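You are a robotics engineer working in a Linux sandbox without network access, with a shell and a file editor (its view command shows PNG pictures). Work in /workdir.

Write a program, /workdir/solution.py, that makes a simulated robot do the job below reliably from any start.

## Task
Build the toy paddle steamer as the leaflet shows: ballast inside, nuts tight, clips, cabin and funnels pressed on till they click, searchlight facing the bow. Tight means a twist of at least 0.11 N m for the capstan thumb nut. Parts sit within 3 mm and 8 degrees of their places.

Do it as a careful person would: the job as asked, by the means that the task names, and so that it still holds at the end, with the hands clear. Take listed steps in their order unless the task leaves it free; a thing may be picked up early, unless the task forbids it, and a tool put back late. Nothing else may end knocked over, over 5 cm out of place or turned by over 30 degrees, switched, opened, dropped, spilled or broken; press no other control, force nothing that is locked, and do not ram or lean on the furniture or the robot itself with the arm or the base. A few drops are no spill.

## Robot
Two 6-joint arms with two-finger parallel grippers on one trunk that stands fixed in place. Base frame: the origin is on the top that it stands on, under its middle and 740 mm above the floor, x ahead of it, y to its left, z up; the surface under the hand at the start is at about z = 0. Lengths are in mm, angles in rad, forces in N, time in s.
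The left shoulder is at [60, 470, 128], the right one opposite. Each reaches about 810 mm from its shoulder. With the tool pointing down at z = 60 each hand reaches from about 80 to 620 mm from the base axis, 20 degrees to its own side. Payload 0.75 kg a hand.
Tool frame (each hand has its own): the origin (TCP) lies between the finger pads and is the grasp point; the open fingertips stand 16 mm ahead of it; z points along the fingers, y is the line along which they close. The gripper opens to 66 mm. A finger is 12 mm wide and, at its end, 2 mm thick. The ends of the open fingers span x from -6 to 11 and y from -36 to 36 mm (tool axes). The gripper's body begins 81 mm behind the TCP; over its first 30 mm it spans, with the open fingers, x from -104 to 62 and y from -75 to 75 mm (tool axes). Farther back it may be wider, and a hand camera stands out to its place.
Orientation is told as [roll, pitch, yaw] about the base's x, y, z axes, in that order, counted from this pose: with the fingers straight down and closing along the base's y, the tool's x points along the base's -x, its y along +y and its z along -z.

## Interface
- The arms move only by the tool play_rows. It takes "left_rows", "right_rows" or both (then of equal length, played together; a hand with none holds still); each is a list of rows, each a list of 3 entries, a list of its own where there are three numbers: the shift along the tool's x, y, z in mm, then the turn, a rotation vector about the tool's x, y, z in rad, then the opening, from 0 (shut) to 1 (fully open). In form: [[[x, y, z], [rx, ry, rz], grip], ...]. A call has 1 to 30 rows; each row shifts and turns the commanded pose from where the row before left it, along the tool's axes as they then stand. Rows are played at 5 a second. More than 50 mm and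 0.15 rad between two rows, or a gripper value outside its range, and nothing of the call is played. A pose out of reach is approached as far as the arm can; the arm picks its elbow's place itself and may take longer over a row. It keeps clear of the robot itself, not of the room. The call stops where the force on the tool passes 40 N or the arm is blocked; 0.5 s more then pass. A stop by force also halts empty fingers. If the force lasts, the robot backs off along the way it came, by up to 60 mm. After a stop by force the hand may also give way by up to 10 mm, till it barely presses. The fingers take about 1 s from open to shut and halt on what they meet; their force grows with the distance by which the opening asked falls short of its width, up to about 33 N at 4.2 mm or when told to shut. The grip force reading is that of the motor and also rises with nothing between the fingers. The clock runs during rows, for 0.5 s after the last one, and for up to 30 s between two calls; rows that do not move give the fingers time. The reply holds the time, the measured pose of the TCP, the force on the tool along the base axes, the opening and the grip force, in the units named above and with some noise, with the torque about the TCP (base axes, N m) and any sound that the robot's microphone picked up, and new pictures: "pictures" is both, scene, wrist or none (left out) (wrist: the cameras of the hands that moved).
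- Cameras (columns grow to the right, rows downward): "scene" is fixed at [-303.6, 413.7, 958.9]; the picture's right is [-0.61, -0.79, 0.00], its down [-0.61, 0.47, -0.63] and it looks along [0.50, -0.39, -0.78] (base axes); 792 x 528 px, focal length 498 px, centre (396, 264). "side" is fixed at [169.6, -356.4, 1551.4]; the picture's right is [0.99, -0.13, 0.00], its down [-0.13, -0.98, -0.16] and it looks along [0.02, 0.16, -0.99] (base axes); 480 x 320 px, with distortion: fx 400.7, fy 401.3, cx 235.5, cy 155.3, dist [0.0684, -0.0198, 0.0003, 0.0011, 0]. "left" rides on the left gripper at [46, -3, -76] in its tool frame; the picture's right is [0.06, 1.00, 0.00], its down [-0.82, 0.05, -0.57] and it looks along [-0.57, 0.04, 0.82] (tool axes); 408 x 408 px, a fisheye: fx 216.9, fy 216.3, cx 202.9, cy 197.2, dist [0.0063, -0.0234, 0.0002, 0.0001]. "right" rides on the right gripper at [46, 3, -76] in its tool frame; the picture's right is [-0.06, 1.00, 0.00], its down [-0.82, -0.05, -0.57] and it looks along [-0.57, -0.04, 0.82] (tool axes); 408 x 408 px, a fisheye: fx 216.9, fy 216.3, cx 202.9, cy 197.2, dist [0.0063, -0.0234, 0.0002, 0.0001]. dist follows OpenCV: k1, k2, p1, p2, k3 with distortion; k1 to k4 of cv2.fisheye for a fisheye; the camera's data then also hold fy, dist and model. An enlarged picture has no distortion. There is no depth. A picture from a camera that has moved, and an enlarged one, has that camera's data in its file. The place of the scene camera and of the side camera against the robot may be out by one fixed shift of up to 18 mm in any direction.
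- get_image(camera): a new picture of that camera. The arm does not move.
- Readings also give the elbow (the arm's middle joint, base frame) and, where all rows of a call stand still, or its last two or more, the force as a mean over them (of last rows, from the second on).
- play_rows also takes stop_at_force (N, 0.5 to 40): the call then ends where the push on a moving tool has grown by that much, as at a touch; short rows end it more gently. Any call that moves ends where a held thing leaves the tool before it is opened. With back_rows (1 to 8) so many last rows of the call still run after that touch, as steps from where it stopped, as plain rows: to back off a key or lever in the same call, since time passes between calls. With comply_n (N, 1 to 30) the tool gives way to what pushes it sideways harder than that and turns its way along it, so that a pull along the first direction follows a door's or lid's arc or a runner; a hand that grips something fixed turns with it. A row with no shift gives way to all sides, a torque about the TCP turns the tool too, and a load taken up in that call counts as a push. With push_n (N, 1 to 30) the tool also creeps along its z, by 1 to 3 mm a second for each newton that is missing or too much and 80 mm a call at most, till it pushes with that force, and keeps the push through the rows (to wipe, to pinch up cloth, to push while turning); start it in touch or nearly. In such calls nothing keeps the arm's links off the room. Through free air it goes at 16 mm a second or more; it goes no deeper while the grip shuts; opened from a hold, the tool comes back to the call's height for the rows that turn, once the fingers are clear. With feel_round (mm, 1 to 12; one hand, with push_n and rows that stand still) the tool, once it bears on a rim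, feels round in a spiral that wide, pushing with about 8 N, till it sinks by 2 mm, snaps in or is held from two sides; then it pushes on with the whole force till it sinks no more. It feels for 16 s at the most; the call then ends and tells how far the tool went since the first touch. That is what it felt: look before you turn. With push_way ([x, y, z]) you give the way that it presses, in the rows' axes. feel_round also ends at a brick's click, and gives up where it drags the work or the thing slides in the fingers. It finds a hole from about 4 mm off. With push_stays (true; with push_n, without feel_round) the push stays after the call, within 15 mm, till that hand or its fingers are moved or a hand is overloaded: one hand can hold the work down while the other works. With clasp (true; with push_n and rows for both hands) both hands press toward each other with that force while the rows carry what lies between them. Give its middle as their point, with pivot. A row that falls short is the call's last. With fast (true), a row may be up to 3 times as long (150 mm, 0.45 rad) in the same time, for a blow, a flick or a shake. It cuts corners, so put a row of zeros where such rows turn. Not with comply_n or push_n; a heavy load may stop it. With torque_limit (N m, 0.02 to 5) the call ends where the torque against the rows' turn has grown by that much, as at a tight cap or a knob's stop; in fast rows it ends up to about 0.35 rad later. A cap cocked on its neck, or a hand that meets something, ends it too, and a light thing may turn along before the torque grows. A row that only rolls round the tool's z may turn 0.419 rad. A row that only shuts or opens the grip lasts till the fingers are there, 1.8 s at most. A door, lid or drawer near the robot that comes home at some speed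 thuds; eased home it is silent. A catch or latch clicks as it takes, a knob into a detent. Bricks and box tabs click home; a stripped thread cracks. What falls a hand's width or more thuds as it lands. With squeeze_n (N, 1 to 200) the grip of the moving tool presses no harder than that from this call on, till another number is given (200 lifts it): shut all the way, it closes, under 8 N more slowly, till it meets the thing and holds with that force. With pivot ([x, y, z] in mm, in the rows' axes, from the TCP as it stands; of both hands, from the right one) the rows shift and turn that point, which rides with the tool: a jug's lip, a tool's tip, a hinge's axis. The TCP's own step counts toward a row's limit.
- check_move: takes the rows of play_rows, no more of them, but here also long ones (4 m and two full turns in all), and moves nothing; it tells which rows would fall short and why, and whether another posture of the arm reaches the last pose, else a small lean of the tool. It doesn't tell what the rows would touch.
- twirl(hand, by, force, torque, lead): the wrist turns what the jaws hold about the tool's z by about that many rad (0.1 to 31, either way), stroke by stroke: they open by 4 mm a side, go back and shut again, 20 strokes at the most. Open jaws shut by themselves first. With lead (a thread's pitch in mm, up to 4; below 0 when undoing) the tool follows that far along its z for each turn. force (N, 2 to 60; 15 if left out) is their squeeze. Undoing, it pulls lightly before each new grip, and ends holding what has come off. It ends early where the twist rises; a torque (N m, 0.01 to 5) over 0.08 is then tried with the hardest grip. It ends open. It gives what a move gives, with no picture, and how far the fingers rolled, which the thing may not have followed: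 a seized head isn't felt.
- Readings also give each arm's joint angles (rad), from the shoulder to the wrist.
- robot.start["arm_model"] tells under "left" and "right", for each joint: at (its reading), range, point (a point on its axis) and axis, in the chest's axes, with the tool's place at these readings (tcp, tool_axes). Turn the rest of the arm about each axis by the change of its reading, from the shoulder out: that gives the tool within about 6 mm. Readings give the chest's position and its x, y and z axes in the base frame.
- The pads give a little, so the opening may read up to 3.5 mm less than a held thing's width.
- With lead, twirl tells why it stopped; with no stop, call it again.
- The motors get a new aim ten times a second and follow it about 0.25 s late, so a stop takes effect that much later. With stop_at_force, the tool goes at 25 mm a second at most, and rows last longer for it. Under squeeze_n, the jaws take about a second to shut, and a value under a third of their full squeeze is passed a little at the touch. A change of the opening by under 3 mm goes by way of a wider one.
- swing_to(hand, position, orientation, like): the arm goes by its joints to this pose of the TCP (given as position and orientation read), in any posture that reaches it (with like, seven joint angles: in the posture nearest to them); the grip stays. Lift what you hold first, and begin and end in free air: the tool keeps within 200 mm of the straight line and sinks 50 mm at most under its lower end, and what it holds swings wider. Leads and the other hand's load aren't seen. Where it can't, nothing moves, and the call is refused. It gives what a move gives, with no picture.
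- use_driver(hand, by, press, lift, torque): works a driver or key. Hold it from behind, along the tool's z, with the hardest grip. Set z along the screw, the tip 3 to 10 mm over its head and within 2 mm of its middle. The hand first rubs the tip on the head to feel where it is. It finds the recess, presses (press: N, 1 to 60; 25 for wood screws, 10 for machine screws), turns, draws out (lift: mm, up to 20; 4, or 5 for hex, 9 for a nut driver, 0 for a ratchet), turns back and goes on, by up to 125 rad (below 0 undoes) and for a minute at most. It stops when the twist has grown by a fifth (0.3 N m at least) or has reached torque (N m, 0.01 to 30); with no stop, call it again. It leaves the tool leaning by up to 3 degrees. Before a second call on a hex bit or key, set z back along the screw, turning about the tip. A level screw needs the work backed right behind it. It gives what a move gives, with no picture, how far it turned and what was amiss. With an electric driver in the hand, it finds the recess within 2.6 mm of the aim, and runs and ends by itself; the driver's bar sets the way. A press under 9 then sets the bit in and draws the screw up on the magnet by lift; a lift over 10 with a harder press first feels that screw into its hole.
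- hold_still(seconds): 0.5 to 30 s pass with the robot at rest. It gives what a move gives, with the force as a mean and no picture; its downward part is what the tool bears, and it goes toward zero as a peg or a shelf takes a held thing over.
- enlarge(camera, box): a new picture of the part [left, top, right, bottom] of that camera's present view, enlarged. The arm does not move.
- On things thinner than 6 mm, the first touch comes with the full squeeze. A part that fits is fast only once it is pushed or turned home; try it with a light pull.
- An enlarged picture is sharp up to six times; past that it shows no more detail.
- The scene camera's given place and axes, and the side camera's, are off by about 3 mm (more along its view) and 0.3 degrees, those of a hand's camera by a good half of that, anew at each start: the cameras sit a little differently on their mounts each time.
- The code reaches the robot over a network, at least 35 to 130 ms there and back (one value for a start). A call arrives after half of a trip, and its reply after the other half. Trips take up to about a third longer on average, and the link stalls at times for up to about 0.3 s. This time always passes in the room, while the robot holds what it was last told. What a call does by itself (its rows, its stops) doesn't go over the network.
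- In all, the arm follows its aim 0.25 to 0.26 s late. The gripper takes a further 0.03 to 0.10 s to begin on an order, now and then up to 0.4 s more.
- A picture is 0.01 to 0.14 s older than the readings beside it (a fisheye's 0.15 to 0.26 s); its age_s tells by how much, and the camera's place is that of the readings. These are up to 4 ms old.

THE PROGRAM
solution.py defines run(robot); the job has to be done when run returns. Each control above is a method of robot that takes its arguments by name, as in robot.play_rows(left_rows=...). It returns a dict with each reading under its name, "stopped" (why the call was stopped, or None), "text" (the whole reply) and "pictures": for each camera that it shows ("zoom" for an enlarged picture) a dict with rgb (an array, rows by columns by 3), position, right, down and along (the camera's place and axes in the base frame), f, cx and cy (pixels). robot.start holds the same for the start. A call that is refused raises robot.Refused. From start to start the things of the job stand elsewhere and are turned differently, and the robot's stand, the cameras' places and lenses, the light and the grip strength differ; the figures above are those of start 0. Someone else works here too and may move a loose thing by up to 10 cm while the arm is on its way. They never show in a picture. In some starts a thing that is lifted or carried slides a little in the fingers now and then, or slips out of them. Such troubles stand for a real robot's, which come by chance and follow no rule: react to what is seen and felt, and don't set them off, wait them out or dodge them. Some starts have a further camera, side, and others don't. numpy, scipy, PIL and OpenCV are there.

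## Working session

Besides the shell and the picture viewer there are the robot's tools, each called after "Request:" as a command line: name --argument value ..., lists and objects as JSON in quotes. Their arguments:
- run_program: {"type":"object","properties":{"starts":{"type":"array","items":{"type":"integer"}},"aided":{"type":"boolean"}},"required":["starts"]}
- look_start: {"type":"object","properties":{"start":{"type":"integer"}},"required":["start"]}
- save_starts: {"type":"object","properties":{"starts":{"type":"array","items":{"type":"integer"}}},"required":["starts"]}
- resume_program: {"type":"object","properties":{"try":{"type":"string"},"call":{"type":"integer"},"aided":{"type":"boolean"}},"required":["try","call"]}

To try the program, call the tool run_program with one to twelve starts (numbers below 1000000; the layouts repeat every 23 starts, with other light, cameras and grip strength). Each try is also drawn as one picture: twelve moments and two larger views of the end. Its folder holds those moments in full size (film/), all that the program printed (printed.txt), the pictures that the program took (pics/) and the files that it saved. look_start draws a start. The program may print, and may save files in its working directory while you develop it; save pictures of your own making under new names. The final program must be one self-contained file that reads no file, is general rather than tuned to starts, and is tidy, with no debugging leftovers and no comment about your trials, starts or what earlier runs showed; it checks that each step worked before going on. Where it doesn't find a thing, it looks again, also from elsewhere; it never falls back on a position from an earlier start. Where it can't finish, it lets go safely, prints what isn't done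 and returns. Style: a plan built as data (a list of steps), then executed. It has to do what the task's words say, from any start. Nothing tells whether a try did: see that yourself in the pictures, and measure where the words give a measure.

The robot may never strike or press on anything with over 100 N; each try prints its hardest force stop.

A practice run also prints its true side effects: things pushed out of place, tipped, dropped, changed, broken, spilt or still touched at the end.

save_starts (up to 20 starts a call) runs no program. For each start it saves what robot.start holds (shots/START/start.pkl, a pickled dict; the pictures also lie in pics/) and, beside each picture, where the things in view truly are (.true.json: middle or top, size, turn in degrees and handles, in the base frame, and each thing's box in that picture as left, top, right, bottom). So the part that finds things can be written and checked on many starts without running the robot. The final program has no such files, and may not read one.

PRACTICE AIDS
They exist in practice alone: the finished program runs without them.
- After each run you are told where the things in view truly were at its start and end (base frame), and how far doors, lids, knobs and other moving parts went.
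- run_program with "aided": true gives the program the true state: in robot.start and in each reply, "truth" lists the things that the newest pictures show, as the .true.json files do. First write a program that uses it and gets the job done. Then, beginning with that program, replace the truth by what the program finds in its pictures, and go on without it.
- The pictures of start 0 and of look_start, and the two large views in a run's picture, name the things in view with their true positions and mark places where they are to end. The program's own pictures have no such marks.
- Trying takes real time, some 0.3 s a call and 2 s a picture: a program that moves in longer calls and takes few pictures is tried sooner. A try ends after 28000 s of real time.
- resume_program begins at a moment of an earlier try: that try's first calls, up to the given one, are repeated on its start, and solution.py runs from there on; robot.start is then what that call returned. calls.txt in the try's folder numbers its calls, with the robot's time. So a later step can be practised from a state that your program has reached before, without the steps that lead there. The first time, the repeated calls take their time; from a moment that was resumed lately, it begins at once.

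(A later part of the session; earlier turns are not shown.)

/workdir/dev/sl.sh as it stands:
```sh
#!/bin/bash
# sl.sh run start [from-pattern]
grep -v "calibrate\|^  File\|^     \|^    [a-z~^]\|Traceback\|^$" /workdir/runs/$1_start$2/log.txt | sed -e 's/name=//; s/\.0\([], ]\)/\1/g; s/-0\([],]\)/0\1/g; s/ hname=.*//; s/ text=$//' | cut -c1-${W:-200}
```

Request:
run_program --starts '[24,27,29,30,33,36,32,34,35,37,38,39]'

```text
start 24: the program ran to its end; ended at 2048 s after 1425 calls; force stops 0; side effects: none; picture: runs/025_start24/film.png
truly, at the start (base frame, mm): toy boat hull middle [318.0, 21.0, 29.0], turned -89.0 degrees; ballast weight middle [264.0, 302.0, 12.0], turned 160.0 degrees; paddle wheel middle [116.0, 178.0, 29.0], turned -149.0 degrees; boat deck middle [440.0, 363.0, 15.0], turned -90.0 degrees; life ring middle [250.0, -217.0, 15.0], turned -90.0 degrees; life ring middle [250.0, -281.0, 15.0], turned -90.0 degrees; wheelhouse middle [427.0, -112.0, 14.0], turned -125.0 degrees; wheelhouse roof middle [456.0, -389.0, 15.0], turned -54.0 degrees; searchlight middle [560.0, -273.0, 16.0], turned 15.0 degrees; funnel crown middle [428.0, 19.0, 7.0], turned 174.0 degrees; funnel crown middle [147.0, -117.0, 7.0], turned -54.0 degrees; mast middle [390.0, -409.0, 56.0], turned -90.0 degrees; lookout basket middle [559.0, -428.0, 7.0], turned -95.0 degrees; pennant middle [86.0, -217.0, 9.0], turned -82.0 degrees; bearing clip middle [112.0, -18.0, 8.0], turned -36.0 degrees; bearing clip middle [577.0, 306.0, 8.0], turned -71.0 degrees
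truly, at the end (base frame, mm): toy boat hull middle [318.0, 5.0, 29.0], turned -94.0 degrees; ballast weight middle [317.0, -10.0, 16.0], turned 86.0 degrees; paddle wheel middle [326.0, 140.0, 36.0], turned -94.0 degrees; boat deck middle [316.0, -34.0, 51.0], turned -94.0 degrees; life ring middle [288.0, 77.0, 48.0], turned 105.0 degrees; life ring middle [357.0, 72.0, 48.0], turned 90.0 degrees; wheelhouse middle [319.0, 23.0, 92.0], turned -93.0 degrees; wheelhouse roof middle [319.0, 23.0, 111.0], turned 177.0 degrees; searchlight middle [319.0, 23.0, 127.0], turned -93.0 degrees; funnel crown middle [298.0, -40.0, 151.0], turned -101.0 degrees; funnel crown middle [332.0, -42.0, 151.0], turned -146.0 degrees; mast middle [308.0, -140.0, 96.0], turned -48.0 degrees; lookout basket middle [309.0, -140.0, 101.0], turned 11.0 degrees; pennant middle [310.0, -128.0, 134.0], turned -95.0 degrees; bearing clip middle [279.0, 143.0, 40.0], turned 84.0 degrees; bearing clip middle [373.0, 137.0, 40.0], turned 86.0 degrees
done; unheard 0 snaps 6 pops 1
cpu 78 mem 263

start 27: the program ran to its end; ended at 1612 s after 1078 calls; force stops 0; side effects: none; picture: runs/025_start27/film.png
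truly, at the start (base frame, mm): toy boat hull middle [269.0, -32.0, 29.0], turned -89.0 degrees; ballast weight middle [113.0, 257.0, 8.0], turned -174.0 degrees; paddle wheel middle [237.0, 388.0, 33.0], turned -90.0 degrees; boat deck middle [390.0, 313.0, 15.0], turned -90.0 degrees; life ring middle [200.0, -267.0, 15.0], turned -90.0 degrees; life ring middle [200.0, -331.0, 15.0], turned -90.0 degrees; wheelhouse middle [581.0, -370.0, 14.0], turned 54.0 degrees; wheelhouse roof middle [32.0, -313.0, 11.0], turned -4.0 degrees; searchlight middle [484.0, -415.0, 16.0], turned -70.0 degrees; funnel crown middle [430.0, -405.0, 11.0], turned -65.0 degrees; funnel crown middle [599.0, -305.0, 7.0], turned -24.0 degrees; mast middle [340.0, -459.0, 56.0], turned -90.0 degrees; lookout basket middle [140.0, -174.0, 7.0], turned 146.0 degrees; pennant middle [259.0, -538.0, 9.0], turned 118.0 degrees; bearing clip middle [270.0, 307.0, 12.0], turned -12.0 degrees; bearing clip middle [398.0, -106.0, 8.0], turned -40.0 degrees
truly, at the end (base frame, mm): toy boat hull middle [272.0, -31.0, 29.0], turned -90.0 degrees; ballast weight middle [272.0, -46.0, 16.0], turned 91.0 degrees; paddle wheel middle [272.0, 103.0, 36.0], turned -90.0 degrees; boat deck middle [271.0, -70.0, 51.0], turned -91.0 degrees; life ring middle [238.0, 39.0, 48.0], turned -65.0 degrees; life ring middle [307.0, 39.0, 48.0], turned -46.0 degrees; wheelhouse middle [273.0, -12.0, 92.0], turned 179.0 degrees; wheelhouse roof middle [273.0, -12.0, 111.0], turned 179.0 degrees; searchlight middle [273.0, -12.0, 127.0], turned -88.0 degrees; funnel crown middle [288.0, -77.0, 151.0], turned 36.0 degrees; funnel crown middle [254.0, -76.0, 151.0], turned -24.0 degrees; mast middle [270.0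, -176.0, 96.0], turned -30.0 degrees; lookout basket middle [270.0, -177.0, 101.0], turned 129.0 degrees; pennant middle [270.0, -164.0, 134.0], turned -90.0 degrees; bearing clip middle [319.0, 104.0, 40.0], turned 90.0 degrees; bearing clip middle [225.0, 104.0, 40.0], turned 93.0 degrees
done; unheard 0 snaps 7 pops 2
cpu 58 mem 226

start 29: the program ran to its end; ended at 1543 s after 1050 calls; force stops 0; side effects: none; picture: runs/025_start29/film.png
truly, at the start (base frame, mm): toy boat hull middle [325.0, 25.0, 29.0], turned -90.0 degrees; ballast weight middle [176.0, 140.0, 8.0], turned -60.0 degrees; paddle wheel middle [264.0, 437.0, 33.0], turned 88.0 degrees; boat deck middle [440.0, 363.0, 15.0], turned -90.0 degrees; life ring middle [250.0, -217.0, 15.0], turned -90.0 degrees; life ring middle [250.0, -281.0, 15.0], turned -90.0 degrees; wheelhouse middle [453.0, -505.0, 14.0], turned -32.0 degrees; wheelhouse roof middle [391.0, -334.0, 15.0], turned 5.0 degrees; searchlight middle [267.0, -387.0, 20.0], turned 132.0 degrees; funnel crown middle [71.0, -201.0, 7.0], turned -83.0 degrees; funnel crown middle [227.0, 8.0, 7.0], turned -119.0 degrees; mast middle [390.0, -409.0, 56.0], turned -90.0 degrees; lookout basket middle [118.0, -322.0, 7.0], turned -89.0 degrees; pennant middle [578.0, -249.0, 9.0], turned -13.0 degrees; bearing clip middle [355.0, 320.0, 12.0], turned -178.0 degrees; bearing clip middle [411.0, 189.0, 8.0], turned 53.0 degrees
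truly, at the end (base frame, mm): toy boat hull middle [320.0, 32.0, 29.0], turned -92.0 degrees; paddle wheel middle [324.0, 168.0, 36.0], turned 88.0 degrees; boat deck middle [319.0, -7.0, 51.0], turned -92.0 degrees; life ring middle [288.0, 103.0, 48.0], turned 151.0 degrees; life ring middle [357.0, 101.0, 48.0], turned 118.0 degrees; wheelhouse middle [321.0, 49.0, 92.0], turned -92.0 degrees; wheelhouse roof middle [322.0, 49.0, 111.0], turned 178.0 degrees; searchlight middle [321.0, 49.0, 127.0], turned -91.0 degrees; funnel crown middle [335.0, -15.0, 151.0], turned -100.0 degrees; funnel crown middle [302.0, -14.0, 151.0], turned -114.0 degrees; mast middle [315.0, -114.0, 96.0], turned -48.0 degrees; lookout basket middle [315.0, -114.0, 101.0], turned 33.0 degrees; pennant middle [316.0, -102.0, 134.0], turned -92.0 degrees; bearing clip middle [371.0, 166.0, 40.0], turned -89.0 degrees; bearing clip middle [277.0, 169.0, 40.0], turned -92.0 degrees; capstan thumb nut middle [317.0, -66.0, 57.0], turned 154.0 degrees
done; unheard 0 snaps 5 pops 0
cpu 60 mem 226

start 30: the program ran to its end; ended at 1773 s after 1153 calls; force stops 0; side effects: none; picture: runs/025_start30/film.png
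truly, at the start (base frame, mm): toy boat hull middle [255.0, -77.0, 29.0], turned 80.0 degrees; ballast weight middle [381.0, 59.0, 8.0], turned 78.0 degrees; paddle wheel middle [287.0, 338.0, 33.0], turned -90.0 degrees; boat deck middle [440.0, 263.0, 15.0], turned -90.0 degrees; life ring middle [250.0, -317.0, 15.0], turned -90.0 degrees; life ring middle [250.0, -381.0, 15.0], turned -90.0 degrees; wheelhouse middle [588.0, -336.0, 14.0], turned -43.0 degrees; wheelhouse roof middle [568.0, -483.0, 11.0], turned -146.0 degrees; searchlight middle [482.0, -491.0, 20.0], turned -84.0 degrees; funnel crown middle [377.0, -63.0, 7.0], turned -110.0 degrees; funnel crown middle [305.0, -425.0, 11.0], turned 5.0 degrees; mast middle [390.0, -509.0, 56.0], turned -90.0 degrees; lookout basket middle [335.0, -331.0, 11.0], turned 158.0 degrees; pennant middle [220.0, -443.0, 14.0], turned 16.0 degrees; bearing clip middle [130.0, 203.0, 8.0], turned -45.0 degrees; bearing clip middle [458.0, 47.0, 8.0], turned -46.0 degrees
truly, at the end (base frame, mm): toy boat hull middle [256.0, -66.0, 29.0], turned 83.0 degrees; ballast weight middle [258.0, -50.0, 16.0], turned -97.0 degrees; paddle wheel middle [239.0, -199.0, 36.0], turned -97.0 degrees; boat deck middle [261.0, -28.0, 51.0], turned 83.0 degrees; life ring middle [282.0, -140.0, 48.0], turned -51.0 degrees; life ring middle [213.0, -131.0, 48.0], turned -34.0 degrees; wheelhouse middle [254.0, -85.0, 92.0], turned -7.0 degrees; wheelhouse roof middle [255.0, -85.0, 111.0], turned -97.0 degrees; searchlight middle [255.0, -86.0, 127.0], turned 81.0 degrees; funnel crown middle [279.0, -22.0, 151.0], turned -90.0 degrees; funnel crown middle [245.0, -19.0, 151.0], turned 85.0 degrees; mast middle [275.0, 78.0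, 96.0], turned 152.0 degrees; lookout basket middle [274.0, 78.0, 101.0], turned 81.0 degrees; pennant middle [273.0, 66.0, 134.0], turned 82.0 degrees; bearing clip middle [286.0, -206.0, 40.0], turned 83.0 degrees; bearing clip middle [193.0, -194.0, 40.0], turned -98.0 degrees
done; unheard 0 snaps 6 pops 1
cpu 77 mem 238

start 33: the program ran to its end; ended at 1754 s after 1156 calls; force stops 0; side effects: none; picture: runs/025_start33/film.png
truly, at the start (base frame, mm): toy boat hull middle [311.0, -31.0, 29.0], turned 84.0 degrees; ballast weight middle [453.0, 9.0, 8.0], turned 14.0 degrees; paddle wheel middle [289.0, 493.0, 29.0], turned 12.0 degrees; boat deck middle [429.0, 318.0, 15.0], turned -91.0 degrees; life ring middle [250.0, -267.0, 15.0], turned -90.0 degrees; life ring middle [250.0, -331.0, 15.0], turned -90.0 degrees; wheelhouse middle [676.0, -291.0, 14.0], turned 29.0 degrees; wheelhouse roof middle [446.0, -425.0, 15.0], turned -6.0 degrees; searchlight middle [479.0, -95.0, 16.0], turned 86.0 degrees; funnel crown middle [170.0, -333.0, 7.0], turned -178.0 degrees; funnel crown middle [159.0, -251.0, 7.0], turned -167.0 degrees; mast middle [390.0, -459.0, 56.0], turned -90.0 degrees; lookout basket middle [326.0, -295.0, 11.0], turned 145.0 degrees; pennant middle [330.0, -443.0, 13.0], turned -75.0 degrees; bearing clip middle [225.0, 230.0, 12.0], turned -1.0 degrees; bearing clip middle [439.0, 60.0, 8.0], turned 1.0 degrees
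truly, at the end (base frame, mm): toy boat hull middle [311.0, -46.0, 29.0], turned 84.0 degrees; ballast weight middle [312.0, -30.0, 16.0], turned 84.0 degrees; paddle wheel middle [297.0, -180.0, 36.0], turned -96.0 degrees; boat deck middle [315.0, -8.0, 51.0], turned 84.0 degrees; life ring middle [269.0, -112.0, 48.0], turned -50.0 degrees; life ring middle [339.0, -119.0, 48.0], turned -33.0 degrees; wheelhouse middle [309.0, -64.0, 92.0], turned 84.0 degrees; wheelhouse roof middle [310.0, -64.0, 111.0], turned 84.0 degrees; searchlight middle [310.0, -64.0, 127.0], turned 85.0 degrees; funnel crown middle [332.0, -2.0, 151.0], turned -28.0 degrees; funnel crown middle [299.0, 1.0, 151.0], turned -177.0 degrees; mast middle [325.0, 99.0, 96.0], turned 54.0 degrees; lookout basket middle [325.0, 99.0, 101.0], turned 120.0 degrees; pennant middle [324.0, 87.0, 134.0], turned 83.0 degrees; bearing clip middle [344.0, -185.0, 40.0], turned -98.0 degrees; bearing clip middle [251.0, -176.0, 40.0], turned -96.0 degrees
done; unheard 0 snaps 9 pops 4
cpu 66 mem 268

start 36: the program ran to its end; ended at 344 s after 207 calls; force stops 0; side effects: none; picture: runs/025_start36/film.png
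truly, at the start (base frame, mm): toy boat hull middle [334.0, 94.0, 29.0], turned 1.0 degrees; ballast weight middle [169.0, 265.0, 8.0], turned 64.0 degrees; paddle wheel middle [232.0, 498.0, 33.0], turned -60.0 degrees; boat deck middle [429.0, 431.0, 15.0], turned -88.0 degrees; life ring middle [250.0, -167.0, 15.0], turned -90.0 degrees; life ring middle [250.0, -231.0, 15.0], turned -90.0 degrees; wheelhouse middle [417.0, -283.0, 18.0], turned 163.0 degrees; wheelhouse roof middle [564.0, -293.0, 11.0], turned 165.0 degrees; searchlight middle [539.0, -390.0, 16.0], turned 169.0 degrees; funnel crown middle [343.0, -258.0, 11.0], turned 137.0 degrees; funnel crown middle [473.0, -172.0, 11.0], turned 134.0 degrees; mast middle [390.0, -359.0, 56.0], turned -90.0 degrees; lookout basket middle [318.0, -114.0, 7.0], turned 143.0 degrees; pennant middle [105.0, -131.0, 9.0], turned -46.0 degrees; bearing clip middle [294.0, 393.0, 12.0], turned 55.0 degrees; bearing clip middle [611.0, 334.0, 8.0], turned 122.0 degrees
truly, at the end (base frame, mm): toy boat hull middle [331.0, 94.0, 29.0], turned 1.0 degrees; ballast weight middle [346.0, 95.0, 16.0], turned -179.0 degrees; paddle wheel middle [196.0, 92.0, 36.0], turned -179.0 degrees; boat deck middle [430.0, 431.0, 15.0], turned -88.0 degrees; life ring middle [250.0, -167.0, 15.0], turned -90.0 degrees; life ring middle [250.0, -231.0, 15.0], turned -90.0 degrees; wheelhouse middle [417.0, -283.0, 18.0], turned 163.0 degrees; wheelhouse roof middle [564.0, -293.0, 11.0], turned 165.0 degrees; searchlight middle [539.0, -390.0, 16.0], turned 169.0 degrees; funnel crown middle [343.0, -258.0, 11.0], turned 137.0 degrees; funnel crown middle [473.0, -172.0, 11.0], turned 134.0 degrees; mast middle [390.0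, -359.0, 56.0], turned -90.0 degrees; lookout basket middle [318.0, -114.0, 7.0], turned 143.0 degrees; pennant middle [105.0, -131.0, 9.0], turned -46.0 degrees; bearing clip middle [195.0, 139.0, 40.0], turned 1.0 degrees; bearing clip middle [611.0, 334.0, 8.0], turned 122.0 degrees
FAILED Trouble('the starboard clip cannot be brought to its place (no grip on the clip has room)') (2412, 'do')
cpu 34 mem 231

start 32: the program ran to its end; ended at 1691 s after 1131 calls; force stops 0; side effects: none; picture: runs/025_start32/film.png
truly, at the start (base frame, mm): toy boat hull middle [325.0, 75.0, 29.0], turned -90.0 degrees; ballast weight middle [540.0, 363.0, 8.0], turned -121.0 degrees; paddle wheel middle [324.0, 502.0, 33.0], turned -7.0 degrees; boat deck middle [440.0, 413.0, 15.0], turned -90.0 degrees; life ring middle [250.0, -167.0, 15.0], turned -90.0 degrees; life ring middle [250.0, -231.0, 15.0], turned -90.0 degrees; wheelhouse middle [594.0, -342.0, 14.0], turned -76.0 degrees; wheelhouse roof middle [241.0, -302.0, 15.0], turned -17.0 degrees; searchlight middle [225.0, -89.0, 16.0], turned -133.0 degrees; funnel crown middle [228.0, 64.0, 7.0], turned 138.0 degrees; funnel crown middle [485.0, -239.0, 11.0], turned 128.0 degrees; mast middle [390.0, -359.0, 56.0], turned -90.0 degrees; lookout basket middle [145.0, -59.0, 7.0], turned -75.0 degrees; pennant middle [151.0, -210.0, 9.0], turned -178.0 degrees; bearing clip middle [185.0, 165.0, 8.0], turned 171.0 degrees; bearing clip middle [341.0, 397.0, 12.0], turned -80.0 degrees
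truly, at the end (base frame, mm): toy boat hull middle [328.0, 60.0, 29.0], turned -91.0 degrees; ballast weight middle [328.0, 46.0, 16.0], turned -91.0 degrees; paddle wheel middle [330.0, 195.0, 36.0], turned -91.0 degrees; boat deck middle [327.0, 21.0, 51.0], turned -90.0 degrees; life ring middle [363.0, 130.0, 48.0], turned 67.0 degrees; life ring middle [293.0, 130.0, 48.0], turned 134.0 degrees; wheelhouse middle [328.0, 78.0, 92.0], turned 0.0 degrees; wheelhouse roof middle [327.0, 79.0, 111.0], turned -90.0 degrees; searchlight middle [327.0, 79.0, 127.0], turned -92.0 degrees; funnel crown middle [345.0, 14.0, 151.0], turned 141.0 degrees; funnel crown middle [310.0, 14.0, 151.0], turned -23.0 degrees; mast middle [326.0, -86.0, 96.0], turned -43.0 degrees; lookout basket middle [326.0, -86.0, 101.0], turned -89.0 degrees; pennant middle [327.0, -74.0, 134.0], turned -92.0 degrees; bearing clip middle [377.0, 195.0, 40.0], turned -89.0 degrees; bearing clip middle [283.0, 196.0, 40.0], turned -88.0 degrees
done; unheard 0 snaps 7 pops 2
cpu 68 mem 251

start 34: the program ran to its end; ended at 1891 s after 1222 calls; force stops 0; side effects: none; picture: runs/025_start34/film.png
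truly, at the start (base frame, mm): toy boat hull middle [317.0, -86.0, 29.0], turned -92.0 degrees; ballast weight middle [430.0, -40.0, 8.0], turned -87.0 degrees; paddle wheel middle [173.0, 337.0, 29.0], turned -69.0 degrees; boat deck middle [440.0, 263.0, 15.0], turned -90.0 degrees; life ring middle [250.0, -317.0, 15.0], turned -90.0 degrees; life ring middle [250.0, -381.0, 15.0], turned -90.0 degrees; wheelhouse middle [356.0, -611.0, 14.0], turned 108.0 degrees; wheelhouse roof middle [597.0, -502.0, 11.0], turned 79.0 degrees; searchlight middle [587.0, -328.0, 16.0], turned -149.0 degrees; funnel crown middle [292.0, -384.0, 11.0], turned -113.0 degrees; funnel crown middle [169.0, -178.0, 7.0], turned 45.0 degrees; mast middle [390.0, -509.0, 56.0], turned -90.0 degrees; lookout basket middle [277.0, -516.0, 11.0], turned 109.0 degrees; pennant middle [175.0, -362.0, 9.0], turned 89.0 degrees; bearing clip middle [151.0, 139.0, 8.0], turned -134.0 degrees; bearing clip middle [487.0, 29.0, 8.0], turned 129.0 degrees
truly, at the end (base frame, mm): toy boat hull middle [318.0, -75.0, 29.0], turned -90.0 degrees; ballast weight middle [318.0, -90.0, 16.0], turned -90.0 degrees; paddle wheel middle [317.0, 61.0, 36.0], turned 90.0 degrees; boat deck middle [319.0, -114.0, 51.0], turned -90.0 degrees; life ring middle [283.0, -5.0, 48.0], turned -46.0 degrees; life ring middle [353.0, -4.0, 48.0], turned -54.0 degrees; wheelhouse middle [318.0, -57.0, 92.0], turned -179.0 degrees; wheelhouse roof middle [318.0, -57.0, 111.0], turned 1.0 degrees; searchlight middle [318.0, -58.0, 127.0], turned -89.0 degrees; funnel crown middle [302.0, -121.0, 151.0], turned -82.0 degrees; funnel crown middle [336.0, -121.0, 151.0], turned 37.0 degrees; mast middle [319.0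, -221.0, 96.0], turned -31.0 degrees; lookout basket middle [320.0, -221.0, 101.0], turned -151.0 degrees; pennant middle [319.0, -209.0, 134.0], turned -89.0 degrees; bearing clip middle [365.0, 61.0, 40.0], turned -88.0 degrees; bearing clip middle [271.0, 60.0, 40.0], turned 90.0 degrees
done; unheard 0 snaps 6 pops 1
cpu 75 mem 256

start 35: the program ran to its end; ended at 1915 s after 1263 calls; force stops 0; side effects: none; picture: runs/025_start35/film.png
truly, at the start (base frame, mm): toy boat hull middle [316.0, 88.0, 29.0], turned -91.0 degrees; ballast weight middle [168.0, 67.0, 8.0], turned 84.0 degrees; paddle wheel middle [115.0, 181.0, 29.0], turned 77.0 degrees; boat deck middle [440.0, 413.0, 15.0], turned -90.0 degrees; life ring middle [250.0, -167.0, 15.0], turned -90.0 degrees; life ring middle [250.0, -231.0, 15.0], turned -90.0 degrees; wheelhouse middle [670.0, -279.0, 14.0], turned -99.0 degrees; wheelhouse roof middle [435.0, -306.0, 15.0], turned -91.0 degrees; searchlight middle [317.0, -382.0, 20.0], turned 60.0 degrees; funnel crown middle [408.0, 74.0, 7.0], turned -67.0 degrees; funnel crown middle [162.0, -26.0, 7.0], turned -43.0 degrees; mast middle [390.0, -359.0, 56.0], turned -90.0 degrees; lookout basket middle [129.0, -154.0, 7.0], turned 146.0 degrees; pennant middle [418.0, -81.0, 9.0], turned 113.0 degrees; bearing clip middle [171.0, 350.0, 8.0], turned 11.0 degrees; bearing clip middle [479.0, 114.0, 8.0], turned -169.0 degrees
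truly, at the end (base frame, mm): toy boat hull middle [326.0, 84.0, 29.0], turned -95.0 degrees; ballast weight middle [325.0, 68.0, 16.0], turned 85.0 degrees; paddle wheel middle [339.0, 218.0, 36.0], turned 85.0 degrees; boat deck middle [323.0, 44.0, 51.0], turned -95.0 degrees; life ring middle [368.0, 149.0, 48.0], turned 63.0 degrees; life ring middle [299.0, 156.0, 48.0], turned 112.0 degrees; wheelhouse middle [329.0, 100.0, 92.0], turned 175.0 degrees; wheelhouse roof middle [329.0, 101.0, 111.0], turned -95.0 degrees; searchlight middle [330.0, 101.0, 127.0], turned -96.0 degrees; funnel crown middle [306.0, 39.0, 151.0], turned -42.0 degrees; funnel crown middle [339.0, 36.0, 151.0], turned -43.0 degrees; mast middle [313.0, -62.0, 96.0], turned -43.0 degrees; lookout basket middle [314.0, -62.0, 101.0], turned 131.0 degrees; pennant middle [315.0, -50.0, 134.0], turned -96.0 degrees; bearing clip middle [292.0, 222.0, 40.0], turned 85.0 degrees; bearing clip middle [385.0, 214.0, 40.0], turned -94.0 degrees
done; unheard 0 snaps 8 pops 3
cpu 64 mem 273

start 37: the program ran to its end; ended at 1595 s after 1099 calls; force stops 0; side effects: none; picture: runs/025_start37/film.png
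truly, at the start (base frame, mm): toy boat hull middle [317.0, -65.0, 29.0], turned -87.0 degrees; ballast weight middle [455.0, 11.0, 8.0], turned 22.0 degrees; paddle wheel middle [307.0, 274.0, 33.0], turned 5.0 degrees; boat deck middle [440.0, 263.0, 15.0], turned -90.0 degrees; life ring middle [250.0, -317.0, 15.0], turned -90.0 degrees; life ring middle [250.0, -381.0, 15.0], turned -90.0 degrees; wheelhouse middle [605.0, -344.0, 14.0], turned 159.0 degrees; wheelhouse roof middle [175.0, -558.0, 11.0], turned -107.0 degrees; searchlight middle [247.0, -435.0, 20.0], turned 141.0 degrees; funnel crown middle [115.0, -36.0, 7.0], turned -20.0 degrees; funnel crown middle [328.0, -457.0, 13.0], turned -155.0 degrees; mast middle [390.0, -509.0, 56.0], turned -90.0 degrees; lookout basket middle [138.0, -275.0, 7.0], turned -76.0 degrees; pennant middle [290.0, -592.0, 9.0], turned -57.0 degrees; bearing clip middle [207.0, 218.0, 11.0], turned 37.0 degrees; bearing clip middle [326.0, 463.0, 8.0], turned -4.0 degrees
truly, at the end (base frame, mm): toy boat hull middle [317.0, -69.0, 29.0], turned -87.0 degrees; ballast weight middle [318.0, -84.0, 16.0], turned 93.0 degrees; paddle wheel middle [310.0, 65.0, 36.0], turned -87.0 degrees; boat deck middle [319.0, -109.0, 51.0], turned -87.0 degrees; life ring middle [349.0, 2.0, 48.0], turned -132.0 degrees; life ring middle [279.0, -2.0, 48.0], turned -34.0 degrees; wheelhouse middle [317.0, -52.0, 92.0], turned -87.0 degrees; wheelhouse roof middle [316.0, -53.0, 111.0], turned 3.0 degrees; searchlight middle [316.0, -53.0, 127.0], turned -87.0 degrees; funnel crown middle [336.0, -115.0, 151.0], turned 25.0 degrees; funnel crown middle [303.0, -116.0, 151.0], turned -125.0 degrees; mast middle [324.0, -216.0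, 96.0], turned -27.0 degrees; lookout basket middle [324.0, -216.0, 101.0], turned -154.0 degrees; pennant middle [325.0, -204.0, 134.0], turned -94.0 degrees; bearing clip middle [263.0, 63.0, 40.0], turned 94.0 degrees; bearing clip middle [357.0, 68.0, 40.0], turned 93.0 degrees
done; unheard 0 snaps 5 pops 0
cpu 65 mem 229

start 38: the program ran to its end; ended at 1643 s after 1077 calls; force stops 0; side effects: none; picture: runs/025_start38/film.png
truly, at the start (base frame, mm): toy boat hull middle [327.0, 86.0, 29.0], turned -89.0 degrees; ballast weight middle [350.0, 358.0, 12.0], turned -90.0 degrees; paddle wheel middle [41.0, 290.0, 29.0], turned 141.0 degrees; boat deck middle [440.0, 413.0, 15.0], turned -90.0 degrees; life ring middle [250.0, -167.0, 15.0], turned -90.0 degrees; life ring middle [250.0, -231.0, 15.0], turned -90.0 degrees; wheelhouse middle [338.0, -431.0, 14.0], turned -103.0 degrees; wheelhouse roof middle [628.0, -214.0, 11.0], turned -35.0 degrees; searchlight middle [307.0, -181.0, 20.0], turned -35.0 degrees; funnel crown middle [513.0, -453.0, 7.0], turned 64.0 degrees; funnel crown middle [173.0, -389.0, 7.0], turned 167.0 degrees; mast middle [390.0, -359.0, 56.0], turned -90.0 degrees; lookout basket middle [135.0, -250.0, 7.0], turned -147.0 degrees; pennant middle [463.0, -360.0, 13.0], turned 118.0 degrees; bearing clip middle [191.0, 135.0, 8.0], turned 53.0 degrees; bearing clip middle [432.0, 140.0, 8.0], turned -170.0 degrees
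truly, at the end (base frame, mm): toy boat hull middle [327.0, 81.0, 29.0], turned -91.0 degrees; ballast weight middle [327.0, 66.0, 16.0], turned -91.0 degrees; paddle wheel middle [328.0, 216.0, 36.0], turned -91.0 degrees; boat deck middle [327.0, 43.0, 51.0], turned -91.0 degrees; life ring middle [363.0, 151.0, 48.0], turned 75.0 degrees; life ring middle [293.0, 152.0, 48.0], turned 113.0 degrees; wheelhouse middle [327.0, 100.0, 93.0], turned -91.0 degrees; wheelhouse roof middle [328.0, 100.0, 112.0], turned -1.0 degrees; searchlight middle [328.0, 100.0, 128.0], turned -91.0 degrees; funnel crown middle [343.0, 36.0, 152.0], turned 105.0 degrees; funnel crown middle [309.0, 36.0, 152.0], turned -69.0 degrees; mast middle [325.0, -64.0, 96.0], turned -61.0 degrees; lookout basket middle [325.0, -64.0, 101.0], turned -12.0 degrees; pennant middle [326.0, -52.0, 134.0], turned -90.0 degrees; bearing clip middle [376.0, 216.0, 40.0], turned 91.0 degrees; bearing clip middle [282.0, 217.0, 40.0], turned -89.0 degrees
done; unheard 0 snaps 5 pops 0
cpu 59 mem 256

start 39: the program ran to its end; ended at 2625 s after 1720 calls; force stops 4, the hardest at 48 N; side effects: none; picture: runs/025_start39/film.png
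truly, at the start (base frame, mm): toy boat hull middle [285.0, 56.0, 29.0], turned -90.0 degrees; ballast weight middle [302.0, 412.0, 12.0], turned 94.0 degrees; paddle wheel middle [100.0, 214.0, 29.0], turned 129.0 degrees; boat deck middle [390.0, 413.0, 15.0], turned -90.0 degrees; life ring middle [200.0, -167.0, 15.0], turned -90.0 degrees; life ring middle [200.0, -231.0, 15.0], turned -90.0 degrees; wheelhouse middle [423.0, 88.0, 14.0], turned 11.0 degrees; wheelhouse roof middle [466.0, -459.0, 11.0], turned -179.0 degrees; searchlight middle [234.0, -378.0, 20.0], turned -28.0 degrees; funnel crown middle [372.0, -323.0, 11.0], turned 172.0 degrees; funnel crown middle [373.0, -75.0, 7.0], turned 120.0 degrees; mast middle [340.0, -359.0, 56.0], turned -90.0 degrees; lookout basket middle [307.0, -370.0, 11.0], turned 85.0 degrees; pennant middle [315.0, -327.0, 13.0], turned 169.0 degrees; bearing clip middle [192.0, 227.0, 8.0], turned -132.0 degrees; bearing clip middle [270.0, 500.0, 12.0], turned 91.0 degrees
truly, at the end (base frame, mm): toy boat hull middle [287.0, 61.0, 29.0], turned -91.0 degrees; ballast weight middle [286.0, 46.0, 16.0], turned 90.0 degrees; paddle wheel middle [288.0, 196.0, 36.0], turned 89.0 degrees; boat deck middle [286.0, 23.0, 51.0], turned -90.0 degrees; life ring middle [321.0, 131.0, 48.0], turned 58.0 degrees; life ring middle [252.0, 132.0, 48.0], turned 114.0 degrees; wheelhouse middle [287.0, 79.0, 92.0], turned 0.0 degrees; wheelhouse roof middle [287.0, 79.0, 111.0], turned -90.0 degrees; searchlight middle [287.0, 79.0, 127.0], turned -93.0 degrees; funnel crown middle [269.0, 16.0, 151.0], turned -38.0 degrees; funnel crown middle [303.0, 15.0, 151.0], turned 128.0 degrees; mast middle [285.0, -84.0, 96.0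], turned -43.0 degrees; lookout basket middle [285.0, -85.0, 101.0], turned 153.0 degrees; pennant middle [285.0, -72.0, 134.0], turned -90.0 degrees; bearing clip middle [241.0, 197.0, 40.0], turned -88.0 degrees; bearing clip middle [335.0, 196.0, 40.0], turned 91.0 degrees
done; unheard 2 snaps 13 pops 10
cpu 81 mem 240
```

```bash
cd /workdir; python3 dev/st.py 025 step=2,3,9,10,11,19 | cut -c1-250
```

```text
2 port clip
   24 L1/0 L19/-50 L8/-40 |t2:0.4 (1.2,-0.5,-9) e2.3/1.2 e0.8/1.0 e0.6/1.0 e0.6/1.0 SNAP p0.7 POP S[0.97 0.6 0.1 3] SNAP again:clip9>0
   27 L0/0 |t3:0.3 (0.7,0.4,-10) e1.3/-0.7 SNAP e-0.2/-0.1 p-0.2 S[0.96 0.3 1.3 4]
   29 L0/0 |t3:0.4 (0.5,0.8,-8) e3.7/0.5 e1.1/0.5 SNAP e0.1/0.3 p0.2 S[0.97 0.5 1.2 3]
   30 R4/-20 |t3:0.5 (-0.4,-0.7,-9) e2.1/-0.4 SNAP e-0.7/0.9 p-0.7 POP S[0.85 3.4 -3.1 15] S[0.90 2.1 -14.3 14] S[0.98 1.2 -4.5 4] SNAP again:clip9>0
   32 L0/0 L0/0 L0/0 |t5:0.4 (-1.1,0.4,-11) e0.3/1.1 SNAP e-0.5/0.4 p-0.5 S[0.96 0.5 1.3 4]
   33 R7/30 |t2:0.3 (0.2,0.0,-9) e2.4/0.2 e-1.0/-0.1 SNAP p-3.1 POP SNAP S[0.99 0.1 0.6 2]
   34 L0/0 |t2:0.1 (-0.8,1.2,-10) e1.1/-0.8 SNAP e-0.0/-0.1 p-0.2 S[0.98 0.6 0.8 2]
   35 L0/0 L0/0 L0/0 |t1:0.4 (0.0,0.8,-10) e1.4/0.0 SNAP e-0.1/-0.1 p-0.2 S[0.96 0.5 0.7 2]
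   36 L0/0 |t7:0.6 (-3.0,-1.1,-11) e0.6/-3.0 e0.2/-1.7 SNAP e0.3/0.6 p0.3 S[0.99 1.7 0.3 13] S[0.95 1.3 3.2 9] S[0.98 0.6 1.5 2]
   37 L0/0 |t2:0.4 (0.6,-0.4,-9) e2.2/0.6 SNAP e0.5/0.2 p0.5 S[0.96 0.3 1.4 4]
   38 L0/0 |t5:0.6 (-1.5,0.5,-10) e0.8/-1.5 SNAP e-0.6/-0.5 p-0.6 S[0.96 0.3 1.9 5]
   39 L0/0 |t3:0.4 (-1.2,0.5,-10) e1.5/-1.2 SNAP e-0.2/-0.4 p-0.2 S[0.97 0.4 1.3 3]
3 starboard clip
   24 L1/-10 !Missing('the clip is not where it was') L8/30 |t3:0.3 (-0.5,-0.1,-5) e6.6/-0.5 e1.4/1.2 e0.4/0.4 e-1.8/-0.5 SNAP p-3.6 S[0.99 0.6 1.0 3]
   27 R8/0> L0/0 |t3:0.5 (-1.0,0.3,-9) e1.8/1.0 SNAP e-0.3/-0.4 p-0.2 S[0.96 0.9 2.1 5]
   29 L2/20 |t6:0.6 (1.8,-1.8,-10) e1.3/1.8 SNAP e0.3/1.0 p0.3 S[1.01 0.2 0.8 2]
   30 R8/40 |t3:0.3 (0.2,-0.2,-10) e1.2/-0.2 SNAP e1.2/-0.1 p1.3 S[1.01 0.6 3.7 5] S[0.95 0.1 1.4 4]
   32 L0/0 |t6:0.5 (0.1,0.8,-10) e0.8/0.1 e-1.2/-0.0 SNAP p-1.9 S[0.93 0.7 1.5 4]
   33 L8/0> L8/0> R0/0 |t3:0.4 (-0.7,-0.4,-10) e1.8/0.7 e0.5/0.5 SNAP e-0.5/0.4 p-0.5 S[0.95 0.3 1.1 3]
   34 R4/20 |t5:0.4 (-0.0,0.1,-7) e4.5/0.0 SNAP e0.4/-0.4 p0.2 POP S[1.00 0.5 0.6 1] SNAP again:clip9>0
   35 L1/10 |t5:0.5 (-2.0,-0.3,-10) e1.1/-2.0 SNAP e0.8/0.1 p0.8 S[0.93 0.3 -0.4 3]
   36 L162/0 !Trouble('no grip on the clip has room') L162/0 !Trouble('no grip on the clip has room') L162/0 !Trouble('no grip on the clip has room') L162/0 !Trouble('no grip on the clip has room') L162/0 !Trouble('no grip on the clip has room') L162
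   37 L16/0 L0/0 L1/10 L0/0 |t9:0.9 (-1.2,1.3,-10) e1.0/-1.2 SNAP e-0.5/-0.2 p-0.5 S[0.95 0.5 1.1 4]
   38 L0/0 |t1:0.2 (0.7,-0.5,-10) e0.8/0.7 SNAP e-0.4/0.3 p-0.3 S[0.96 0.8 2.1 4]
   39 L0/0 |t2:0.1 (0.0,-0.1,-10) e1.1/0.0 SNAP e0.2/-0.3 p0.2 S[0.95 0.7 1.4 4]
9 cabin
   24 R2/0 |t4:0.4 (0.1,0.1,-6) e4.5/0.1 e2.8/0.0 e2.1/-0.1 e1.8/-0.2 SNAP p0.6 S[0.89 0.1 0.1 1]
   27 R1/0 |t8:0.7 (-0.8,0.0,-9) e2.4/0.0 e1.6/-0.3 e1.5/-0.6 e1.4/-0.7 SNAP p0.1 S[0.91 0.1 0.1 0]
   29 R2/0 |t4:0.5 (0.2,-0.5,-1) (0.1,-0.5,-5) e5.9/-0.5 e2.2/-0.5 e2.2/-0.4 e2.2/-0.5 SNAP p0.7 S[0.88 0.1 0.2 1]
   30 R0/0 |t2:0.4 (-0.6,0.1,-10) e1.1/-0.1 e0.7/0.2 e0.4/0.4 e0.4/0.4 SNAP p-1.4 S[0.91 0.1 0.2 1]
   32 L3/-20 L8/-30 |t1:0.2 (-0.5,0.1,-9) e1.8/-0.1 e1.1/-0.4 SNAP e-0.5/-0.0 p-1.2 S[0.79 0.3 -0.2 0]
   33 R1/0 |t8:0.2 (-0.9,0.8,-6) e4.8/-0.8 e1.2/-0.7 e0.8/-0.7 e0.8/-0.8 SNAP p-0.8 S[0.88 0.2 0.2 1]
   34 R1/0 |t4:0.5 (-0.9,-0.0,-9) e2.4/-0.0 e2.1/-0.1 e1.8/-0.3 SNAP e0.5/-0.7 p0.6 S[0.88 0.1 0.1 1]
   35 R2/-20 |t7:0.5 (-1.1,-1.0,-9) e1.9/-1.0 e1.4/-1.0 e1.3/-0.9 e1.3/-0.9 SNAP p-0.4 S[0.87 0.2 0.1 1]
   37 R0/0 R0/0 |t7:0.4 (1.0,-0.5,-10) e0.7/0.5 e0.2/0.5 e-0.2/0.5 SNAP p-1.3 S[0.92 0.1 -0.2 1]
   38 R9/0> L0/0 |t4:0.5 (-0.6,-0.3,-8) e3.2/0.3 e-0.1/-0.3 p-0.9 SNAP p-2.4 S[0.91 0.2 0.4 1]
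   39 R4/0 |t8:0.5 (-0.0,0.0,-11) e0.5/-0.0 e0.4/-0.1 SNAP e-0.7/-0.7 p-0.7 S[0.88 0.1 0.2 1]
10 port funnel
   24 R0/0 |t0:0.3 (0.7,0.1,-0) (-0.2,-0.3,-4) (-0.2,0.2,-4) |t0:0.4 (0.6,-0.5,-2) (-0.3,-1.4,-8) e3.7/1.4 e1.7/1.4 e1.3/1.2 SNAP e0.3/0.7 p0.3 S[0.95 0.4 -1.6 1]
   27 R0/0 |t1:0.4 (0.1,-0.4,-9) e2.8/0.3 SNAP e1.4/0.1 p1.3 S[0.96 0.1 -1.1 3]
   29 R0/-10 |t2:0.4 (0.5,0.2,-9) e2.9/-0.5 e2.3/-0.7 SNAP e0.3/-0.3 p0.3 S[0.91 0.6 -1.3 4]
   30 R0/0 |t1:0.4 SNAP (0.5,-0.4,-11) e0.5/0.2 p0.5 S[0.96 0.6 -1.2 3]
   32 R2/10 |t7:0.4 (-2.3,-0.2,-2) SNAP (-1.2,-0.0,-12) e0.2/0.9 p0.1 S[0.93 1.1 -1.6 4]
   33 R0/-10 |t7:0.5 (0.1,-0.1,-10) e2.4/0.1 e-0.0/-0.1 SNAP, POP p-1.3 S[0.90 1.1 -0.9 1] SNAP again:cabin9>0
   34 R0/0 |t3:0.4 (-0.5,-0.3,-10) e1.7/0.5 SNAP e0.5/0.3 p0.5 S[0.86 2.4 0.4 7]
   35 R2/10 |t1:0.3 (-2.6,-0.0,2) (-3.1,-0.2,2) (-3.2,0.3,3) |t5:0.4 (2.4,-0.7,-9) e3.5/-0.5 SNAP e2.2/-0.1 p2.2 POP S[0.95 1.2 -1.3 2] SNAP again:cabin9>0
   37 R0/0 |t3:0.4 (0.1,-0.3,-10) e2.0/0.3 SNAP e0.8/0.5 p0.8 S[0.86 2.1 -0.2 7]
   38 R2/-20 |t6:0.3 (0.8,0.3,-10) e2.2/-0.8 SNAP e0.9/-0.5 p0.4 S[0.90 0.5 0.6 1]
   39 R0/-10 |t6:0.5 (-0.0,-0.1,-4) e7.7/0.1 e2.3/0.6 e1.4/0.5 SNAP e0.4/0.1 p0.1 S[0.90 0.6 -0.3 2]
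11 starboard funnel
   24 R0/0 |t8:0.7 (-0.5,-0.6,-2) (-0.7,-0.4,-9) e3.3/0.7 SNAP e0.6/0.3 p0.4 S[0.94 0.1 -0.6 2]
   27 R0/0 |t6:0.3 (-0.3,-1.1,-9) e3.0/1.1 e1.9/1.4 SNAP e0.5/1.5 p0.6 POP S[0.95 0.6 -0.3 4] SNAP again:cabin9>0
   29 R0/0 |t0:0.1 (-0.6,-0.5,-9) e3.3/0.8 e2.9/0.7 e1.3/-0.1 SNAP e0.4/0.6 p0.3 S[0.93 0.5 0.2 3]
   30 R0/0 |t0:0.1 SNAP (-0.7,-0.4,-12) e-0.0/0.7 p-0.1 S[0.93 0.6 -1.4 2]
   32 R1/-10 |t4:0.5 (2.0,0.4,0) (1.6,0.1,-4) (-2.3,-3.1,-11) e0.6/3.8 SNAP e-0.3/4.0 POP p-0.5 S[0.89 1.5 -2.0 2] SNAP again:cabin9>0
   33 R1/-10 |t9:1.7 (-0.7,-0.4,-4) (0.0,-0.5,-6) e6.2/0.5 e5.8/0.4 e3.6/0.3 SNAP, POP e3.1/0.1 p1.9 S[0.89 0.4 0.1 1] SNAP again:cabin9>0
   34 R0/0 |t5:0.3 (2.1,1.4,-3) (1.6,0.8,-11) e0.9/-1.5 SNAP e0.1/-1.1 p0.1 S[0.94 0.6 0.4 3]
   35 R1/10 |t6:0.6 (-0.2,-1.2,0) (0.2,0.2,-8) e4.3/-0.3 e2.8/0.0 e2.7/1.0 SNAP e2.0/0.6 p1.9 S[0.95 4.0 2.1 7] S[0.93 0.1 -1.0 6]
   37 R0/0 |t3:0.2 (-0.4,-0.6,-9) e3.0/0.7 e1.2/0.3 SNAP e0.5/0.6 p0.5 S[0.95 0.4 0.1 3]
   38 R1/10 |t8:0.6 SNAP (1.8,0.3,-10) e1.7/-1.4 p1.7 S[0.89 2.6 0.2 4] S[0.92 0.2 -0.3 6]
   39 R0/0 |t2:0.2 (0.2,-0.3,-3) (-0.2,-0.3,-8) e3.9/0.4 e2.8/-0.3 e1.9/-0.1 SNAP e0.8/0.1 p0.8 S[0.88 0.8 -1.6 4]
19 pennant
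   24 R0/0 |t1:0.1 (2.8,-1.0,2) (3.1,-0.1,-2) (4.6,0.4,-3) |t5:0.6 (-0.6,0.0,-13) p-0.9 S[0.98 0.7 -2.2 2]
   27 R0/0 |t0:0.4 (0.3,0.7,-9) p0.5 S[0.99 0.7 -2.8 1]
   29 R1/0 |t7:0.7 (0.7,0.3,-10) p0.4 S[0.99 1.9 -4.1 1]
   30 R9/0> L0/0 |t0:0.2 (-0.1,-0.3,-11) p0.5 S[0.98 0.4 -3.0 1]
   32 R1/0 |t3:0.3 (1.5,-1.0,-14) p7.3 p7.5 S[0.97 5.4 -4.2 21] S[0.90 3.8 -3.5 21] S[0.96 5.1 -6.1 21] !Trouble('the pennant does not sit') R2/-20 |t3:0.3 (-0.2,-0.1,-11) p2.7 S[0.97 1.2 -2.3 1]
   33 R23/0> L0/0 |t0:0.1 (0.6,-0.7,-11) p3.7 p3.7 S[0.99 0.9 -3.0 2]
   34 R2/-20 |t4:0.5 (0.7,-0.0,-10) p1.2 S[0.99 0.8 -3.4 2]
   35 R4/-10 |t3:0.2 (1.6,0.3,-11) p4.1 p4.1 S[0.96 1.0 -2.8 2]
   37 R0/0 R0/0 |t5:0.5 (-0.5,-0.5,-13) p1.5 S[0.99 1.7 -4.3 6] S[0.97 0.9 -4.1 6]
   38 R0/0 |t2:0.4 (-0.8,0.9,-8) p-0.2 S[0.98 1.1 -3.0 0]
   39 R0/0 |t7:0.5 (0.6,-1.0,-10) p1.6 S[0.98 3.0 -4.6 9] S[0.98 1.1 -0.9 17] S[0.95 3.3 -5.3 9] !Trouble('the pennant does not sit') R2/-20 |t8:0.5 (-0.4,-0.0,-7) p0.6 S[0.96 6.2 -3.2 25] S[0.76 6.1 -4.0 29] S[0.95 5.8 -3.8 25] !Trouble('the pennant
```

```bash
cd /workdir; W=210 dev/sl.sh 025 39 | sed -n '/== step 19/,$p' | grep -v " boat \| mouth \|trim\| locate \|ease" | cut -c1-190 | head -70; grep -n "STOPPED\|heard\|^==" runs/025_start39/log.txt | cut -c1-130 | sed -n '18,50p'
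```

```text
== step 19 pennant call 1601 t 2454 cpu 75
#583 t2454 c1601 plan pennant cost=0.2 lean=0 yaw=180 side=right at=[304.36,-324.58,4.84] relay=None
#585 t2462 c1606 close pennant score=0.92 moved=[-0.29,0.24,-0.24,0,0,0]
#586 t2467 c1609 grip pennant width=11.1 miss=[0.25,0.04,-0.14,0,-0.01,0] shift=[-0.39,0.42,0,0,0,0]
#588 t2474 c1613 held pennant support=[0.94,0.94] seen=195 moved=[-0.33,0.55,0.29,0.01,0.01,0]
#590 t2479 c1617 held pennant support=[0.93,0.93] seen=208 moved=[0.33,0.46,0.58,0,-0.01,0.01]
#593 t2494 c1627 dip pennant miss=[0.62,-1.04,-9.56,-1,0.58,-0.14]
#594 t2497 c1629 press newtons=2 left=1.62 force=[-1.8,-1.65,-0.12] heard=
#596 t2503 c1635 seat pennant support=0.98 paint=0.86 across=2.98 along=-4.63 turn=[-0.35,1.95,-8.57]
#598 t2508 c1638 seat pennant support=0.98 paint=0.4 across=1.08 along=-0.93 turn=[3.58,11.3,-12.39]
#600 t2514 c1641 seat pennant support=0.95 paint=0.85 across=3.31 along=-5.27 turn=[-0.73,1.84,-8.31]
#601 t2514 c1641 trouble what=Trouble('the pennant does not sit')
#602 t2514 c1641 plan pennant cost=2.02 lean=-20 yaw=180 side=right at=[289.21,-86.68,129.11] relay=None
#604 t2521 c1647 close pennant score=0.87 moved=[0.13,1.02,-2.53,-0.01,0.01,0]
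#605 t2524 c1649 grip pennant width=11.1 miss=[0.71,-0.15,-0.28,0,0,0] shift=[0.09,0.01,-0.48,0,0,0]
#607 t2528 c1653 held pennant support=[0.94,0.94] seen=144 moved=[-0.77,0.61,0.99,0,0,0]
#609 t2531 c1656 held pennant support=[0.98,0.98] seen=147 moved=[0.11,0.15,0.12,0,0.01,0]
#612 t2547 c1667 dip pennant miss=[-0.41,-0.01,-7.14,-1.63,0.29,0]
#613 t2551 c1669 press newtons=2 left=0.62 force=[4.27,5.54,7.25] heard=
#615 t2557 c1675 seat pennant support=0.96 paint=0.92 across=6.16 along=-3.2 turn=[0.39,1.26,-25.28]
#617 t2562 c1678 seat pennant support=0.76 paint=0.78 across=6.12 along=-3.95 turn=[7.62,-8.42,-26.21]
#619 t2568 c1681 seat pennant support=0.95 paint=0.88 across=5.83 along=-3.78 turn=[-1.22,1.29,-25.09]
#620 t2568 c1681 trouble what=Trouble('the pennant does not sit')
#621 t2568 c1681 plan pennant cost=5.06 lean=0 yaw=180 side=right at=[289.34,-87.09,128.18] relay=None
#623 t2576 c1686 close pennant score=0.86 moved=[0.16,0.36,-2.11,-0.01,0,0]
#624 t2585 c1692 grip pennant width=11.2 miss=[-0.41,0.29,1.3,0,0,0] shift=[0,0.2,0.1,0,0,0]
#626 t2589 c1696 held pennant support=[0.92,0.92] seen=210 moved=[-0.82,1,0.27,0,-0.02,0.03]
#628 t2595 c1700 held pennant support=[0.93,0.93] seen=211 moved=[-0.17,-0.19,-0.01,0,0,0]
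#631 t2608 c1709 dip pennant miss=[-1.45,-0.08,-11.68,-1.87,1.06,-0.07]
#632 t2612 c1711 press newtons=2 left=0.6 force=[2.74,5.17,5.09] heard=
#634 t2618 c1717 seat pennant support=0.98 paint=0.89 across=1.59 along=-3.97 turn=[0.13,-0.32,0.46]
== step 20  call 1717 t 2618 cpu 81
161:#151 t543 c337 press newtons=2 left=5.99 force=[2.72,-4.99,1.78] heard=
162:#152 t549 c339 press newtons=4 left=5.9 force=[2.32,-2.79,3.62] heard=
179:#169 t599 c375 press newtons=2 left=6.19 force=[-0.24,0.94,1.85] heard=
180:#170 t604 c377 press newtons=4 left=6.3 force=[0.37,-0.06,5.02] heard=
188:#178 t629 c395 press newtons=2 left=6.67 force=[2.88,-3.49,2.05] heard=
189:#179 t634 c397 press newtons=4 left=6.58 force=[2.9,-3.76,3.97] heard=
206:== step 6 starboard life ring call 438 t 693 cpu 38
218:#207 t734 c463 press newtons=2 left=3.78 force=[-3.5,-9.05,-0.93] heard=
219:#208 t739 c465 press newtons=4 left=3.58 force=[-0.44,-0.57,4.15] heard=
224:== step 7 stern nut call 475 t 750 cpu 39
236:#224 t787 c498 press newtons=2 left=7.34 force=[-1.8,3.23,0.42] heard=
263:== step 8 bow nut call 613 t 948 cpu 43
285:#272 t1030 c666 press newtons=2 left=6.88 force=[-2.58,5.93,-1.36] heard=
315:== step 9 cabin call 799 t 1214 cpu 47
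329:   TEXT heard: snap play_rows 827
331:#316 t1261 c828 press newtons=8 left=-0.69 force=[-8.04,-15.82,-0.53] heard=snap
334:== step 10 port funnel call 834 t 1266 cpu 48
349:   TEXT heard: snap play_rows 861
351:#334 t1310 c862 press newtons=8 left=0.06 force=[0.75,0.55,4.08] heard=snap
354:== step 11 starboard funnel call 868 t 1316 cpu 50
370:   TEXT heard: snap play_rows 894
372:#353 t1360 c895 press newtons=8 left=0.8 force=[1.24,3.01,5.46] heard=snap
375:== step 12 wheelhouse call 901 t 1366 cpu 51
391:== step 13 port crown call 931 t 1411 cpu 52
407:   TEXT heard: pop play_rows 979
412:   TEXT heard: snap play_rows 995
414:== step 14 starboard crown call 999 t 1500 cpu 55
430:== step 15 roof call 1026 t 1543 cpu 56
473:   TEXT heard: pop play_rows 1124
506:   TEXT heard: pop play_rows 1206
508:   TEXT heard: snap play_rows 1208
510:   TEXT heard: pop play_rows 1215
519:   TEXT heard: snap play_rows 1273
```

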